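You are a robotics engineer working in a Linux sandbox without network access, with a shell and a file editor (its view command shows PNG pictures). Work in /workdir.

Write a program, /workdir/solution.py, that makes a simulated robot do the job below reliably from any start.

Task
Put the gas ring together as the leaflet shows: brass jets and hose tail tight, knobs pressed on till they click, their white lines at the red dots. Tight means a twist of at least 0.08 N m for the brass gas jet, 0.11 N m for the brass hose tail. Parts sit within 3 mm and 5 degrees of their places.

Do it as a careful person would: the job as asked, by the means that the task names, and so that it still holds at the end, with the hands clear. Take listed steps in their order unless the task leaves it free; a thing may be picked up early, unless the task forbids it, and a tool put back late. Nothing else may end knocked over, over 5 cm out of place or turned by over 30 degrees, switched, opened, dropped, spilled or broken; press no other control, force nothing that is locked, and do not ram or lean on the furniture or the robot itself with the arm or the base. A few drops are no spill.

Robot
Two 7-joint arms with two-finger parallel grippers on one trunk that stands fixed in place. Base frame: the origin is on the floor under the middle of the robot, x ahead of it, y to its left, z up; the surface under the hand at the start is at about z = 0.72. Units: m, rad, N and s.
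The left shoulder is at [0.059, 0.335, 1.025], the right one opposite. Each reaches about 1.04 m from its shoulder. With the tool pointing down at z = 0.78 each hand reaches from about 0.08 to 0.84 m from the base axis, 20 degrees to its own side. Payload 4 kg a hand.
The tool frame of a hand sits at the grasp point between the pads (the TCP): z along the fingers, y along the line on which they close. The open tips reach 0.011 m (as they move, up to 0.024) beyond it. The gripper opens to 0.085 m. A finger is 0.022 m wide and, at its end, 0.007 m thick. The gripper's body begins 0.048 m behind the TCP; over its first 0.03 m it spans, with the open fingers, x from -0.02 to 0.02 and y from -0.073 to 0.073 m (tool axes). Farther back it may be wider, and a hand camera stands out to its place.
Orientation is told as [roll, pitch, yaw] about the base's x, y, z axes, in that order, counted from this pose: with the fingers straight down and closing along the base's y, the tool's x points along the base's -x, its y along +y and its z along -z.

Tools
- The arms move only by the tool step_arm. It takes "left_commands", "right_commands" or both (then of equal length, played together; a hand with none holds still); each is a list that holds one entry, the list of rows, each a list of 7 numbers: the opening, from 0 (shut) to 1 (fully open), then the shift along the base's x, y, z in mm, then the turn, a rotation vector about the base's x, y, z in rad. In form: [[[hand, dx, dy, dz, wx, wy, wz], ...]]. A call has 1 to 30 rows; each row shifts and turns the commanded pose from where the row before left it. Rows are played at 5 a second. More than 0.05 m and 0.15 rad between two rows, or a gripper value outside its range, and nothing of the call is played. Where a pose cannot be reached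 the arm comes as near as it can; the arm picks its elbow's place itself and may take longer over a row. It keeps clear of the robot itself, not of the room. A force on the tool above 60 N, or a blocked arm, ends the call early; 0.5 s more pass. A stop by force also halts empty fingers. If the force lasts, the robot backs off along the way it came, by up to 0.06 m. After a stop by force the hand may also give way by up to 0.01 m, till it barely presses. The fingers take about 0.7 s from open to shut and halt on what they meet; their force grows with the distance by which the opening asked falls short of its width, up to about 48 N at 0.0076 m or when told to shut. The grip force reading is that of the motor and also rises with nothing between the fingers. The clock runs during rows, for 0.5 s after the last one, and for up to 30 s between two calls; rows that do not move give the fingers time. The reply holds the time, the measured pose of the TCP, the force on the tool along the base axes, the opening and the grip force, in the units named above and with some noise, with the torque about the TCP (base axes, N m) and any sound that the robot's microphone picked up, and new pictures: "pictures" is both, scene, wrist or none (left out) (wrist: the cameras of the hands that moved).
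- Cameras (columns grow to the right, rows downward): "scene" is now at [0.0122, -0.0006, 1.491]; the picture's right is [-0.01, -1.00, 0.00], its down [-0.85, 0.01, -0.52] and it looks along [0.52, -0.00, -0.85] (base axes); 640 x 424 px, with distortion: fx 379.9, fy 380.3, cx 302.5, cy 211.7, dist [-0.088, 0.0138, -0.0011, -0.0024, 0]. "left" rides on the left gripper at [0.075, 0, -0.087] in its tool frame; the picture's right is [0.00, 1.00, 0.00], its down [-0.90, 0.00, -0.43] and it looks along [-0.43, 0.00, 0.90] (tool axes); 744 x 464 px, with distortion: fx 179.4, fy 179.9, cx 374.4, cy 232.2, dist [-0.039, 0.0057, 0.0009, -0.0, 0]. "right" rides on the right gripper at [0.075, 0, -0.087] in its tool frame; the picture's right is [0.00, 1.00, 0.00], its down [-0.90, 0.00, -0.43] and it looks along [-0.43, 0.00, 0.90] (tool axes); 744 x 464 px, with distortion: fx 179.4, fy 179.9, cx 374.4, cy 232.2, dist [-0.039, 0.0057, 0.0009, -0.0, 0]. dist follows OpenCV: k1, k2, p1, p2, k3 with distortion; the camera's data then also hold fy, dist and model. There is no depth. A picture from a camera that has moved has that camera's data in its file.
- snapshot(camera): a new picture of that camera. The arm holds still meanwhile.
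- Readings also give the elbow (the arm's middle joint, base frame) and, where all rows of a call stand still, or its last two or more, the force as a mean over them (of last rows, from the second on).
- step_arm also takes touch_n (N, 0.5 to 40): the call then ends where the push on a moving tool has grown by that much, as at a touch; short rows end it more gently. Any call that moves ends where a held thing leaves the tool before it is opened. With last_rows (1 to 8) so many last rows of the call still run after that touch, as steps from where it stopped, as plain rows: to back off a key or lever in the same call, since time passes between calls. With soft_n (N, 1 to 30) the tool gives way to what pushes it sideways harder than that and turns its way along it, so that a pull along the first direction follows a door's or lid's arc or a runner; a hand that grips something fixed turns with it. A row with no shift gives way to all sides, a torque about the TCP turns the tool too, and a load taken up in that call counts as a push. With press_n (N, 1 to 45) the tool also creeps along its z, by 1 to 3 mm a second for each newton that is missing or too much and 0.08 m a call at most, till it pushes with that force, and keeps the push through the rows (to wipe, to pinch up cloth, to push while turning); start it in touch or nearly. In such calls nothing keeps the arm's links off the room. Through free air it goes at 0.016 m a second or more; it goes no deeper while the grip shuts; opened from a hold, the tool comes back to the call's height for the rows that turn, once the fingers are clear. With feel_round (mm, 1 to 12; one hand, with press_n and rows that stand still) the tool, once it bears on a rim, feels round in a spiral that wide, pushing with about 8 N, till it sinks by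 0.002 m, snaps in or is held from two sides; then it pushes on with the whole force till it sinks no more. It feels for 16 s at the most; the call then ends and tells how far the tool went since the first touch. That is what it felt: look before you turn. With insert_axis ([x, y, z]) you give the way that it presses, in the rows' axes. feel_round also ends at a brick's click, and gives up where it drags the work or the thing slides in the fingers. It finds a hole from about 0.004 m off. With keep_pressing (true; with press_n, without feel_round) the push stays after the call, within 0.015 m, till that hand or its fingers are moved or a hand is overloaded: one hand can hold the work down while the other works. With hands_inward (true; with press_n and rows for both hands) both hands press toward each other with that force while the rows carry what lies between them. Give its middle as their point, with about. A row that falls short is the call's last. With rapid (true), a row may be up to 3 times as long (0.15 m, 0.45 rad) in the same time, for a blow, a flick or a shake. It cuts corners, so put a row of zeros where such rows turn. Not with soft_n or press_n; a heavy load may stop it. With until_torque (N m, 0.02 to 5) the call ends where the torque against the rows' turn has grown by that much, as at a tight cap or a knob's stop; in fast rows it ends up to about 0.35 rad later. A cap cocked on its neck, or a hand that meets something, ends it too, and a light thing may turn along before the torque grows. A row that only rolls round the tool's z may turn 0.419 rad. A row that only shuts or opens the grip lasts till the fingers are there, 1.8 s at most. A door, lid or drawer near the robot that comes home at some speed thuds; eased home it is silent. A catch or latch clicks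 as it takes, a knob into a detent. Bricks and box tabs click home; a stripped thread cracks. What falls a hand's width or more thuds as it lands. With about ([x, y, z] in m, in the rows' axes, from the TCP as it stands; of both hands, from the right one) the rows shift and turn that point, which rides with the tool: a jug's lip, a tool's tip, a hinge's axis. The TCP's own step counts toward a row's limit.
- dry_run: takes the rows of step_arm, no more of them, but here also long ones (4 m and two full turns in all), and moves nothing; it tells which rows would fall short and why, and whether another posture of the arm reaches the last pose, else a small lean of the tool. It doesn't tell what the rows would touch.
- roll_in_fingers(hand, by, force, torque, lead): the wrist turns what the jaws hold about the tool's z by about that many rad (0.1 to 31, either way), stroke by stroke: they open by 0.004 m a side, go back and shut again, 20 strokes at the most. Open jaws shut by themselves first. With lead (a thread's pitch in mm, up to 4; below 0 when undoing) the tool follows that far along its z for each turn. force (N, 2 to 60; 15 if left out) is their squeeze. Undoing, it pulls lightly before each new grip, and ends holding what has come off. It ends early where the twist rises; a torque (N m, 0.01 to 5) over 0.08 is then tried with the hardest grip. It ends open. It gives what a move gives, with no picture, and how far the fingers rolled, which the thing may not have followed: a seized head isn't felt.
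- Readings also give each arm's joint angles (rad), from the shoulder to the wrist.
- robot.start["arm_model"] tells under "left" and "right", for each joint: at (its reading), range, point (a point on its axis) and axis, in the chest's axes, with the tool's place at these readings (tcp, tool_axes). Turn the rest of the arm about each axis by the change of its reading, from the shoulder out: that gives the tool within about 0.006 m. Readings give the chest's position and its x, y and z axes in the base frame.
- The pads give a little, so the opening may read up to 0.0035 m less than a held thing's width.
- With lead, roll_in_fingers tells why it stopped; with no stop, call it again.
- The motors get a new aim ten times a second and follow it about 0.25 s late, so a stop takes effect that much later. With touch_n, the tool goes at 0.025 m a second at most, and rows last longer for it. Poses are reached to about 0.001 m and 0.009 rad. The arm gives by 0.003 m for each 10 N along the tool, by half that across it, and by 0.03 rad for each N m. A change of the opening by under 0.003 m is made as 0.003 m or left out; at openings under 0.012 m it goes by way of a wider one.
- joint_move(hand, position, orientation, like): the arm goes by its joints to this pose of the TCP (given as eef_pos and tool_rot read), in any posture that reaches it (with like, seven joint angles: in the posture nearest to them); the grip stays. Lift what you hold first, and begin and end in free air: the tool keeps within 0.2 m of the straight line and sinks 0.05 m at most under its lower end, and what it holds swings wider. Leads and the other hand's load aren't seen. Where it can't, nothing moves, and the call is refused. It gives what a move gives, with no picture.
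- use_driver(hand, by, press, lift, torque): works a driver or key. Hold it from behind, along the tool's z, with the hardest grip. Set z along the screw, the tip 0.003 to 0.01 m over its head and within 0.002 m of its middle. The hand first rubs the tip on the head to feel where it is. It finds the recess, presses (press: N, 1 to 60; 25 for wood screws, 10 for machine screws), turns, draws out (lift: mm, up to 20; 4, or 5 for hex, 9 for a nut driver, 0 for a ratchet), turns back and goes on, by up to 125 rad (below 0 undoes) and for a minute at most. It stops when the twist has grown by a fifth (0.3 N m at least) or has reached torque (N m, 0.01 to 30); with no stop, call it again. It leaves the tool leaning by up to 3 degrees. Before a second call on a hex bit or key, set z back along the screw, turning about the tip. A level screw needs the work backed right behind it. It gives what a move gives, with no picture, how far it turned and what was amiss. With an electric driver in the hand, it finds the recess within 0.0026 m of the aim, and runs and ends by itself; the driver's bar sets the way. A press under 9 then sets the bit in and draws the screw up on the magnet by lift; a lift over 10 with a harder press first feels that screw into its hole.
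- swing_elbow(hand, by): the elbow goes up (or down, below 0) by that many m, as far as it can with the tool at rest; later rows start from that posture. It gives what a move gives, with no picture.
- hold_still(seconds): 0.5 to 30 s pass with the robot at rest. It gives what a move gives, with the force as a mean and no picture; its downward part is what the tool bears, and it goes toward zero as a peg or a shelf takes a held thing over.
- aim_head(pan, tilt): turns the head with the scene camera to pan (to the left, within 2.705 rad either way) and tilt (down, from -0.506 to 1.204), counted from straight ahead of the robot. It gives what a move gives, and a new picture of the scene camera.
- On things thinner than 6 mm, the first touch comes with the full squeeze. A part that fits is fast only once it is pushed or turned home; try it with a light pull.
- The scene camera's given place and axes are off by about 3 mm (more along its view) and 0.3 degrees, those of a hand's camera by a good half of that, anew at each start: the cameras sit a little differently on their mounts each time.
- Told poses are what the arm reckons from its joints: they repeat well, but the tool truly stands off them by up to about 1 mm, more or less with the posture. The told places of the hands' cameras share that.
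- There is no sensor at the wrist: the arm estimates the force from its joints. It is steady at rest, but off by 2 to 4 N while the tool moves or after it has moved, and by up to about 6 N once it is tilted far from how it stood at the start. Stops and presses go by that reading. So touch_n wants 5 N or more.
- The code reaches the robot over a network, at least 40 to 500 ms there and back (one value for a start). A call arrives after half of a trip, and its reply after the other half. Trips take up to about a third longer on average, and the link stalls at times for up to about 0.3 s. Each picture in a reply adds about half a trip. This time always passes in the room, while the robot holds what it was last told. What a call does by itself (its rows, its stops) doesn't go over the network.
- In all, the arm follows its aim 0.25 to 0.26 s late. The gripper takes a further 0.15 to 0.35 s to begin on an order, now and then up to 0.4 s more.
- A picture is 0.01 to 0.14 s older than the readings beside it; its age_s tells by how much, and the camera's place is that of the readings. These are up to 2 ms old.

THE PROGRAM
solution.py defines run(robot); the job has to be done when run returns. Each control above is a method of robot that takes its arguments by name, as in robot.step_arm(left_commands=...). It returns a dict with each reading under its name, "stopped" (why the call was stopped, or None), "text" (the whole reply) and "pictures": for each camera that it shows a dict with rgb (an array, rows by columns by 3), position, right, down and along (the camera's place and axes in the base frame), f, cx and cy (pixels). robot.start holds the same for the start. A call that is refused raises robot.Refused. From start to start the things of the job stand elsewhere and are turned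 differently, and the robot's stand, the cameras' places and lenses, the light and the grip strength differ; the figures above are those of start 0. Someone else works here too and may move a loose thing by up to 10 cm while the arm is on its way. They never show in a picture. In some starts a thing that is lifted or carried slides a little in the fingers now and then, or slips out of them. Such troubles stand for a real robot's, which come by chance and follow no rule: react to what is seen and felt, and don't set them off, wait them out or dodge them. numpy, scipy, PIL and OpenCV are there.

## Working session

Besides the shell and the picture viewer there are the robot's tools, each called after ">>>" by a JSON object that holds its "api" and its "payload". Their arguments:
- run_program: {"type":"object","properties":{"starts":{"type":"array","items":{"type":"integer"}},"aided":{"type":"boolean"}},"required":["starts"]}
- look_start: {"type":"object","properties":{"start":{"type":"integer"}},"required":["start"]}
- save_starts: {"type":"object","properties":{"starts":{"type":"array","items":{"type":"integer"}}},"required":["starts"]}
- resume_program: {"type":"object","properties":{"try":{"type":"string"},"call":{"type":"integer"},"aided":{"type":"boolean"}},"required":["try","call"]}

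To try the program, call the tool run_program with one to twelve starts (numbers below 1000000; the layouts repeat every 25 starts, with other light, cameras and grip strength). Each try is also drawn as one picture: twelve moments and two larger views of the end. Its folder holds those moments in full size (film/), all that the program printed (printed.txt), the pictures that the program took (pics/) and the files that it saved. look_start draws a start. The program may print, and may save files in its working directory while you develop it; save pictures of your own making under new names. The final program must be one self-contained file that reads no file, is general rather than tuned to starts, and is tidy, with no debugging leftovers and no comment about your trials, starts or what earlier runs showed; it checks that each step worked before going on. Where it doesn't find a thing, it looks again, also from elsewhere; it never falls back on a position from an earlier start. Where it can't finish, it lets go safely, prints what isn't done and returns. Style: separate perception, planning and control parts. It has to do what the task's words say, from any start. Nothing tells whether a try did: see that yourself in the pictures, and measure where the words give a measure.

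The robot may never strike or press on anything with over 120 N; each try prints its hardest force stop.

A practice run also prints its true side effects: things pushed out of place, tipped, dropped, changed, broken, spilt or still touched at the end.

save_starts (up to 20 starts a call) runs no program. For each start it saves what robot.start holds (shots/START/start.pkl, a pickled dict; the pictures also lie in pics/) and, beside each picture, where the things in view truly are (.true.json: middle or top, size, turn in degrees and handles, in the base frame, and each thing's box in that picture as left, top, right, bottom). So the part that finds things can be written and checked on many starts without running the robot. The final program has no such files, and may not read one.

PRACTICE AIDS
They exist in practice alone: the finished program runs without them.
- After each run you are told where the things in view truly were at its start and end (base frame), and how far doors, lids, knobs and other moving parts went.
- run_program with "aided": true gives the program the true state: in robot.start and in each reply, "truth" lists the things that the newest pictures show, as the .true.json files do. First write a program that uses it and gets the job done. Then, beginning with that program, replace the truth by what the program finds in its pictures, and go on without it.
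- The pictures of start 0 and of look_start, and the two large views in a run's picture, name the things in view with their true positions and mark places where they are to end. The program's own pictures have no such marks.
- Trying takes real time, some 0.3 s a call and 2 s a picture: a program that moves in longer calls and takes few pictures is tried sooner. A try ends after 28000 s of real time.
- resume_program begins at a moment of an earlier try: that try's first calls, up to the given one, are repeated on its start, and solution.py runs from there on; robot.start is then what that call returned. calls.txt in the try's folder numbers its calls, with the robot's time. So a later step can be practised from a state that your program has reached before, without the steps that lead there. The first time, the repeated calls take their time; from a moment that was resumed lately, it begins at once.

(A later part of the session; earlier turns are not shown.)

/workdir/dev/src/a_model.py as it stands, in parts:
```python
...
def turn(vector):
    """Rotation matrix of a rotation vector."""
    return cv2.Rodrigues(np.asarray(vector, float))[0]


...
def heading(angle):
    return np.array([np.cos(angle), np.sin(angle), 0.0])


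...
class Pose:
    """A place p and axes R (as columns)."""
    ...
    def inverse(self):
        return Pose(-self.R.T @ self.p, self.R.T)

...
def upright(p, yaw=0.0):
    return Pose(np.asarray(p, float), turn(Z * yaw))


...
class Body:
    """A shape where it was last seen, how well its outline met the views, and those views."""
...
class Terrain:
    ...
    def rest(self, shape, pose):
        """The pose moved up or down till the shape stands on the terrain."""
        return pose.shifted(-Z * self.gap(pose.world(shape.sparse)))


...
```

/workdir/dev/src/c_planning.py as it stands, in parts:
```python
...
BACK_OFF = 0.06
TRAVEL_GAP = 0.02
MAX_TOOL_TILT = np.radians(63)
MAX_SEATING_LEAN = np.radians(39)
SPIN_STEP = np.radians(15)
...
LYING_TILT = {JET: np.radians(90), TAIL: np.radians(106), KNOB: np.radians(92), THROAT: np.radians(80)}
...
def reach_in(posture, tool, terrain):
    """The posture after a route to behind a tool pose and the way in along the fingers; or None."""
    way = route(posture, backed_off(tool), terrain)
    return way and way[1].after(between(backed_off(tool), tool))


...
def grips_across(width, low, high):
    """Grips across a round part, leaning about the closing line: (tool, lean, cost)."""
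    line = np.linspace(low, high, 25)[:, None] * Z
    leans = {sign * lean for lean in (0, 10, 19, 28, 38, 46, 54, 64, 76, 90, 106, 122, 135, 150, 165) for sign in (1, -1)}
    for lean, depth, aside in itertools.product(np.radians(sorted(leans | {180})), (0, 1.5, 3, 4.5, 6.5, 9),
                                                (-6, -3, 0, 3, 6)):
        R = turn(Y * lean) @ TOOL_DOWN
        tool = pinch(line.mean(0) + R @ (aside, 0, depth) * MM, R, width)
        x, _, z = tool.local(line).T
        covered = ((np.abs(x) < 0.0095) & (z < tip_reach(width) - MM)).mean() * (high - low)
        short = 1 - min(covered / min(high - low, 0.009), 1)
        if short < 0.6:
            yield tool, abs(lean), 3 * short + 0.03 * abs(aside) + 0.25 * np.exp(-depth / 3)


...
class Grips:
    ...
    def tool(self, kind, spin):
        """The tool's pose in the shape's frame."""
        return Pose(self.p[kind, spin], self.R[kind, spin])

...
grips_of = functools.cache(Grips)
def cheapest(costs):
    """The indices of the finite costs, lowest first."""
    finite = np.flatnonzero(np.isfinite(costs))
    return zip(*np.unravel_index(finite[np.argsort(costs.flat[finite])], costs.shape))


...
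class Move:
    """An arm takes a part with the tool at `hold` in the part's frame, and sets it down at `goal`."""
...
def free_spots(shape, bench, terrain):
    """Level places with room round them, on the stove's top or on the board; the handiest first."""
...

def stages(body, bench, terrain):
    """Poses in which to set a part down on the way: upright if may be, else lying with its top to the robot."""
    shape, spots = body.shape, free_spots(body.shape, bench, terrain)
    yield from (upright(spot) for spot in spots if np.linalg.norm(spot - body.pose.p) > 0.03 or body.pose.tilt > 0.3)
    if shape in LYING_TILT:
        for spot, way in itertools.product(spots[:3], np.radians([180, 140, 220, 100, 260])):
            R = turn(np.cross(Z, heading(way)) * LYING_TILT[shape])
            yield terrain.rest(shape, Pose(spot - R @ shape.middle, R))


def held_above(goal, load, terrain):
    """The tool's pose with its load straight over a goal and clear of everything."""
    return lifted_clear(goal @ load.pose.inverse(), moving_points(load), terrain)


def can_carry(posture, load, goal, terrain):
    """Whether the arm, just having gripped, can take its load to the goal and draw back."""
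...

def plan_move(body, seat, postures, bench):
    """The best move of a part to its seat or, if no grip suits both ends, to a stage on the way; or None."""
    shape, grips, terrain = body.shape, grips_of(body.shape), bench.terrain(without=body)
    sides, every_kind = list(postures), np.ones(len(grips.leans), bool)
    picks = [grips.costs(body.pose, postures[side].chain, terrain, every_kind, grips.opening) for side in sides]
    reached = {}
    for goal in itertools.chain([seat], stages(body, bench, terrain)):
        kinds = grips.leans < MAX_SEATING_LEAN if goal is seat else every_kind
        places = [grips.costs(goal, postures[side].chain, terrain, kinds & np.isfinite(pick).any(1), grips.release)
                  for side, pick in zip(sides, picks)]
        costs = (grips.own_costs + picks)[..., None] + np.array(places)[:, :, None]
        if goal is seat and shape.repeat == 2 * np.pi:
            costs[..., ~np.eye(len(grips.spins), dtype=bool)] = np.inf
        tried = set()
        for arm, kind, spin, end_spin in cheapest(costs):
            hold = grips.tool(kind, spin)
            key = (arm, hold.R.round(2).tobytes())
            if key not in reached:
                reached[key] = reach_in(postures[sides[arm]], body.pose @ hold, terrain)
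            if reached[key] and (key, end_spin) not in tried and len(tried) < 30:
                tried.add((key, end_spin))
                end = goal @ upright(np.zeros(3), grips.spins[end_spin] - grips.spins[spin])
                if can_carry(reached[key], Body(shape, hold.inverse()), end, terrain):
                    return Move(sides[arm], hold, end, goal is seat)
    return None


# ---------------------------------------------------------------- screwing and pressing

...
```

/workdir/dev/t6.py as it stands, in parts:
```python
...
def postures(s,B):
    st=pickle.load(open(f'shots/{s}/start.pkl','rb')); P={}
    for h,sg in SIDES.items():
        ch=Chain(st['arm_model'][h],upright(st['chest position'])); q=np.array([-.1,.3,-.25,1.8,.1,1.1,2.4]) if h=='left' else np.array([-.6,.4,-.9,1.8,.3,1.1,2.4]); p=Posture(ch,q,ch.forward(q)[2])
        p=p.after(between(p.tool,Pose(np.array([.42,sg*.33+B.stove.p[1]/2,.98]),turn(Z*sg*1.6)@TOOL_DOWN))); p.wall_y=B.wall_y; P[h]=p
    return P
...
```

```bash
cd /workdir && python - <<'E'
c=open('dev/src/c_planning.py').read()
i=c.index('def stages('); j=c.index('def held_above(')
c=c[:i]+c[j:]
i=c.index('def plan_move('); j=c.index('# ---------------------------------------------------------------- screwing')
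c=c[:i]+'''def first_move(shape, pose, goals, seat, postures, terrain):
    """The cheapest move to the first of the goals for which one grip suits both ends; or None."""
    grips, sides, reached = grips_of(shape), list(postures), {}
    every_kind = np.ones(len(grips.leans), bool)
    picks = [grips.costs(pose, postures[side].chain, terrain, every_kind, grips.opening) for side in sides]
    for goal in goals:
        kinds = grips.leans < MAX_SEATING_LEAN if goal is seat else every_kind
        places = [grips.costs(goal, postures[side].chain, terrain, kinds & np.isfinite(pick).any(1), grips.release)
                  for side, pick in zip(sides, picks)]
        costs = (grips.own_costs + picks)[..., None] + np.array(places)[:, :, None]
        if goal is seat and shape is KNOB:
            costs[..., ~np.eye(len(grips.spins), dtype=bool)] = np.inf
        tried = set()
        for arm, kind, spin, end_spin in cheapest(costs):
            hold = grips.tool(kind, spin)
            key = (arm, hold.R.round(2).tobytes())
            if key not in reached:
                reached[key] = reach_in(postures[sides[arm]], pose @ hold, terrain)
            if reached[key] and (key, end_spin) not in tried and len(tried) < 30:
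                tried.add((key, end_spin))
                end = goal @ upright(np.zeros(3), grips.spins[end_spin] - grips.spins[spin])
                if can_carry(reached[key], Body(shape, hold.inverse()), end, terrain):
                    return Move(sides[arm], hold, end, goal is seat)
    return None


def plan_move(body, seat, postures, bench):
    """The next move of a part, or None: to its seat if one grip suits both ends; else upright to a free
    spot; else lying to a free spot, turned so that it can be stood up from there."""
    shape, terrain = body.shape, bench.terrain(without=body)
    spots = free_spots(shape, bench, terrain)
    if body.pose.tilt < 0.3:
        spots = [spot for spot in spots if np.linalg.norm(spot - body.pose.p) > 0.03]
    standing = [seat] + [upright(spot + Z * drop) for drop in (0, SHORT_DROP) for spot in spots]

    def lying():
        for spot, way in itertools.product(spots[:3] if shape in LYING_TILT else [], np.radians([180, 140, 220])):
            R = turn(np.cross(Z, heading(way)) * LYING_TILT[shape])
            pose = terrain.rest(shape, Pose(spot - R @ shape.middle, R))
            if first_move(shape, pose, standing, seat, postures, terrain):
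                yield pose

    return first_move(shape, body.pose, itertools.chain(standing, lying()), seat, postures, terrain)


'''+c[j:]
c=c.replace("46, 54, 64, 76","45, 53, 61, 76").replace("TRAVEL_GAP = 0.02\n","TRAVEL_GAP = 0.02\nSHORT_DROP = 0.0045\n")
open('dev/src/c_planning.py','w').write(c)
E
python dev/t6.py $(seq 0 24) | sed 's/ | /|/g; s/, /,/g'
```

```text
0 3s tail:r43>38 ~l28/90|jet:l0>0 ~l0/180|jet:r10>10 ~r10/90|knob:l0>0|knob:l0>0|ring:l38>38|ring:l38>38|throat:l19>19|throat:r19>19|crown:l0>0|crown:l19>19|cap:l0>0|cap:r10>10|support:l0>0|support:r8>0
1 4s tail:r1>14@[-56,0,14]T106,r61>45@[-73,0,5]T0,l19>19 ~l28/90|jet:l0>0 ~l0/180|jet:r10>10 ~r10/90|knob:l0>0|knob:r0>0|ring:l38>38|ring:l38>38|throat:l19>19|throat:r19>19|crown:r28>28|crown:l19>19|cap:l0>0|cap:r10>10|support:l8>10|support:r0>0
2 3s tail:l19>19 ~l28/90|jet:l0>0 ~l0/180|jet:r10>10 ~r10/90|knob:l0>0|knob:r0>0|ring:l38>38|ring:l38>38|throat:l10>10|throat:r10>10|crown:r28>28|crown:l19>19|cap:l0>0|cap:r10>10|support:l0>0|support:r0>0
3 3s tail:r62>45@[-73,0,5]T0,l19>19 ~l28/90|jet:l0>0 ~l0/180|jet:r10>10 ~r10/90|knob:l0>0|knob:r0>0|ring:l38>38|ring:l38>38|throat:l19>19|throat:r19>19|crown:r28>28|crown:l19>19|cap:l7>28@[-73,260,-42]T0,l0>0|cap:r10>10|support:l5>10|support:r0>0
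4 4s tail:l23>0@[-56,0,14]T106,l61>45@[-73,0,5]T0,r19>19 ~r28/90|jet:l10>10 ~l19/120|jet:r0>0 ~r0/180|knob:r19>10|knob:r0>0|ring:r38>38|ring:r38>38|throat:l19>19|throat:r19>19|crown:r19>19|crown:l28>28|cap:l10>10|cap:r3>28@[-73,0,0]T0,r0>0|support:l0>0|support:r8>0
5 3s tail:l19>19 ~l28/90|jet:l0>0 ~l0/180|jet:r10>10 ~r10/90|knob:l0>0|knob:l0>0|ring:l38>38|ring:l38>38|throat:l19>19|throat:r19>19|crown:r28>28|crown:l19>19|cap:l0>0|cap:l19>10|support:l0>0|support:r0>0
6 4s tail:l18>0@[-56,0,14]T106,r61>45@[-73,0,5]T0,l19>19 ~l28/90|jet:l0>0 ~l0/180|jet:r19>0@[-64,0,9]T90,r62>28 ~r10/90|knob:l0>0|knob:r0>0|ring:l38>38|ring:r25>38|throat:l10>10|throat:r10>10|crown:r28>28|crown:l19>19|cap:l2>28@[-73,-260,-42]T0,l19>19@[-73,260,-42]T0,l0>0|cap:r10>10|support:l4>10|support:r0>0
7 4s tail:l24>0@[-56,0,14]T106,r61>45@[-73,0,5]T0,l19>19 ~l19/90|jet:l0>0 ~l0/180|jet:r10>10 ~r19/90|knob:l0>0|knob:l0>0|ring:l38>38|ring:l38>38|throat:l10>10|throat:r28>28|crown:l28>28|crown:l10>10|cap:l0>0|cap:l10>10|support:l0>0|support:r10>10
8 3s tail:l45>61@[-73,0,5]T0,l19>19 ~l28/90|jet:l0>0 ~l0/180|jet:r10>10 ~r10/90|knob:l0>0|knob:l0>0|ring:l38>38|ring:r27>38|throat:l10>10|throat:r19>19|crown:l19>19|crown:l19>19|cap:l0>0|cap:r27>10|support:l4>10|support:r0>0
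9 4s tail:r19>16@[-56,0,14]T106,r61>45@[-73,0,5]T0,l19>19 ~l28/90|jet:l0>0 ~l0/180|jet:r10>10 ~r10/90|knob:l0>0|knob:r0>0|ring:l38>38|ring:r26>38|throat:l19>19|throat:r10>10|crown:r28>28|crown:l19>19|cap:l0>0|cap:r10>10|support:l0>0|support:r0>0
10 3s tail:l19>19 ~l19/90|jet:l0>0 ~l0/180|jet:r10>10 ~r19/90|knob:l0>0|knob:l0>0|ring:l38>38|ring:l38>38|throat:l19>19|throat:r19>19|crown:l19>19|crown:l10>10|cap:l0>0|cap:l10>10|support:l10>10|support:r10>10
11 4s tail:l4>0@[-56,0,14]T106,r61>45@[-73,0,5]T0,l19>19 ~l28/90|jet:l0>0 ~l0/180|jet:r10>10 ~r10/90|knob:l0>0|knob:r0>0|ring:r38>38|ring:l38>38|throat:l10>10|throat:r19>19|crown:r28>28|crown:l19>19|cap:l0>0|cap:r10>10|support:l0>0|support:r0>0
12 4s tail:l0>0@[-56,0,14]T106,r61>45@[-73,0,5]T0,l10>10 ~l19/120|jet:l0>0 ~l0/180|jet:l10>10 ~l10/90|knob:l0>0|knob:l0>0|ring:l38>38|ring:l38>38|throat:l19>19|throat:r19>19|crown:l10>10|crown:l10>10|cap:l0>0|cap:l19>10|support:l0>0|support:r10>10
13 4s tail:r45>61@[-73,0,5]T0,l19>19 ~l19/90|jet:l0>0 ~l0/180|jet:r10>10 ~r19/90|knob:r11>19|knob:l0>0|ring:l38>38|ring:r38>38|throat:l15>10|throat:r10>10|crown:l19>19|crown:l10>10|cap:l0>0|cap:l10>10|support:l0>0|support:r10>10
14 4s tail:l5>0@[-56,0,14]T106,r61>45@[-73,0,5]T0,r19>19 ~r28/90|jet:l10>10 ~l10/120|jet:l14>0@[-64,0,9]T90,r62>28 ~r10/120|knob:l0>0|knob:l15>10|ring:l38>38|ring:l38>38|throat:l10>10|throat:r10>10|crown:r19>19|crown:l19>19|cap:l10>10|cap:r10>10|support:l8>10|support:r0>0
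15 3s tail:r45>61@[-73,0,5]T0,l19>19 ~l28/90|jet:l0>0 ~l0/180|jet:r10>10 ~r10/90|knob:l0>0|knob:l26>10|ring:l38>38|ring:r27>38|throat:l19>19|throat:r10>10|crown:r28>28|crown:l19>19|cap:l0>0|cap:r10>10|support:l9>10|support:r7>0
16 5s tail:FAIL ~l28/90|jet:l0>0 ~l0/180|jet:r10>10 ~r10/90|knob:l0>0|knob:l20>10|ring:l38>38|ring:l38>38|throat:l19>19|throat:r10>10|crown:r28>28|crown:l19>19|cap:l0>0|cap:l20>10|support:l0>0|support:r0>0
17 3s tail:r2>14@[-56,0,14]T106,r61>45@[-73,0,5]T0,l19>19 ~l28/90|jet:r14>0@[-64,0,9]T90,r62>28 ~l0/180|jet:r10>10 ~r10/90|knob:l0>0|knob:l14>19|ring:l38>38|ring:r25>38|throat:l19>19|throat:r42>38|crown:r28>28|crown:l19>19|cap:l0>0|cap:l23>10|support:l11>10|support:r0>0
18 3s tail:l10>10 ~l19/90|jet:l0>0 ~l0/180|jet:l10>10 ~l19/120|knob:l19>19|knob:l0>0|ring:l38>38|ring:l38>38|throat:l10>10|throat:r19>19|crown:l19>19|crown:l10>10|cap:l0>0|cap:l10>10|support:l6>10|support:r10>10
19 4s tail:l45>61@[-73,0,5]T0,l19>19 ~l28/90|jet:l0>0 ~l0/180|jet:l58>32@[-66,6,9]T90,l52>38 ~r10/90|knob:l0>0|knob:r0>0|ring:l38>38|ring:l38>38|throat:l19>19|throat:r19>19|crown:r28>28|crown:l19>19|cap:l3>28@[-73,260,-42]T0,l0>0|cap:r10>10|support:l0>0|support:r0>0
20 4s tail:l12>0@[-56,0,14]T106,r61>45@[-73,0,5]T0,l19>19 ~l28/90|jet:l0>0 ~l0/180|jet:r10>10 ~r10/90|knob:l0>0|knob:l0>0|ring:l38>38|ring:l38>38|throat:l10>10|throat:r10>10|crown:r28>28|crown:r10>10|cap:l0>0|cap:r10>10|support:l3>10|support:r0>0
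21 4s tail:r16>14@[-56,0,14]T106,r61>45@[-73,0,5]T0,l19>19 ~l28/90|jet:l0>0 ~l0/180|jet:r10>10 ~r10/90|knob:l0>0|knob:r0>0|ring:l38>38|ring:r38>38|throat:l21>10@[-124,0,-25]T80,r42>38|throat:r19>19|crown:r28>28|crown:l19>19|cap:l0>0|cap:r10>10|support:l8>10|support:r0>0
22 3s tail:r43>38 ~l28/90|jet:l0>0 ~l0/180|jet:r10>10 ~r10/90|knob:l0>0|knob:l0>0|ring:l38>38|ring:l38>38|throat:l19>19|throat:r16>10|crown:r28>28|crown:l19>19|cap:l0>0|cap:r10>10|support:l8>10|support:r0>0
23 3s tail:r54>53@[-73,0,5]T0,r19>19 ~r28/90|jet:l10>10 ~l19/120|jet:r0>0 ~r0/180|knob:r0>0|knob:r0>0|ring:r38>38|ring:r38>38|throat:l19>19|throat:r19>19|crown:r19>19|crown:r19>19|cap:l10>10|cap:r25>10|support:l3>10|support:r0>0
24 3s tail:l45>61@[-73,0,5]T0,r19>19 ~r28/90|jet:l10>10 ~l19/120|jet:r0>0 ~r0/180|knob:r20>10|knob:r0>0|ring:r38>38|ring:r38>38|throat:l19>19|throat:r10>10|crown:r19>19|crown:l28>28|cap:l10>10|cap:r0>0|support:l0>0|support:r0>0
```

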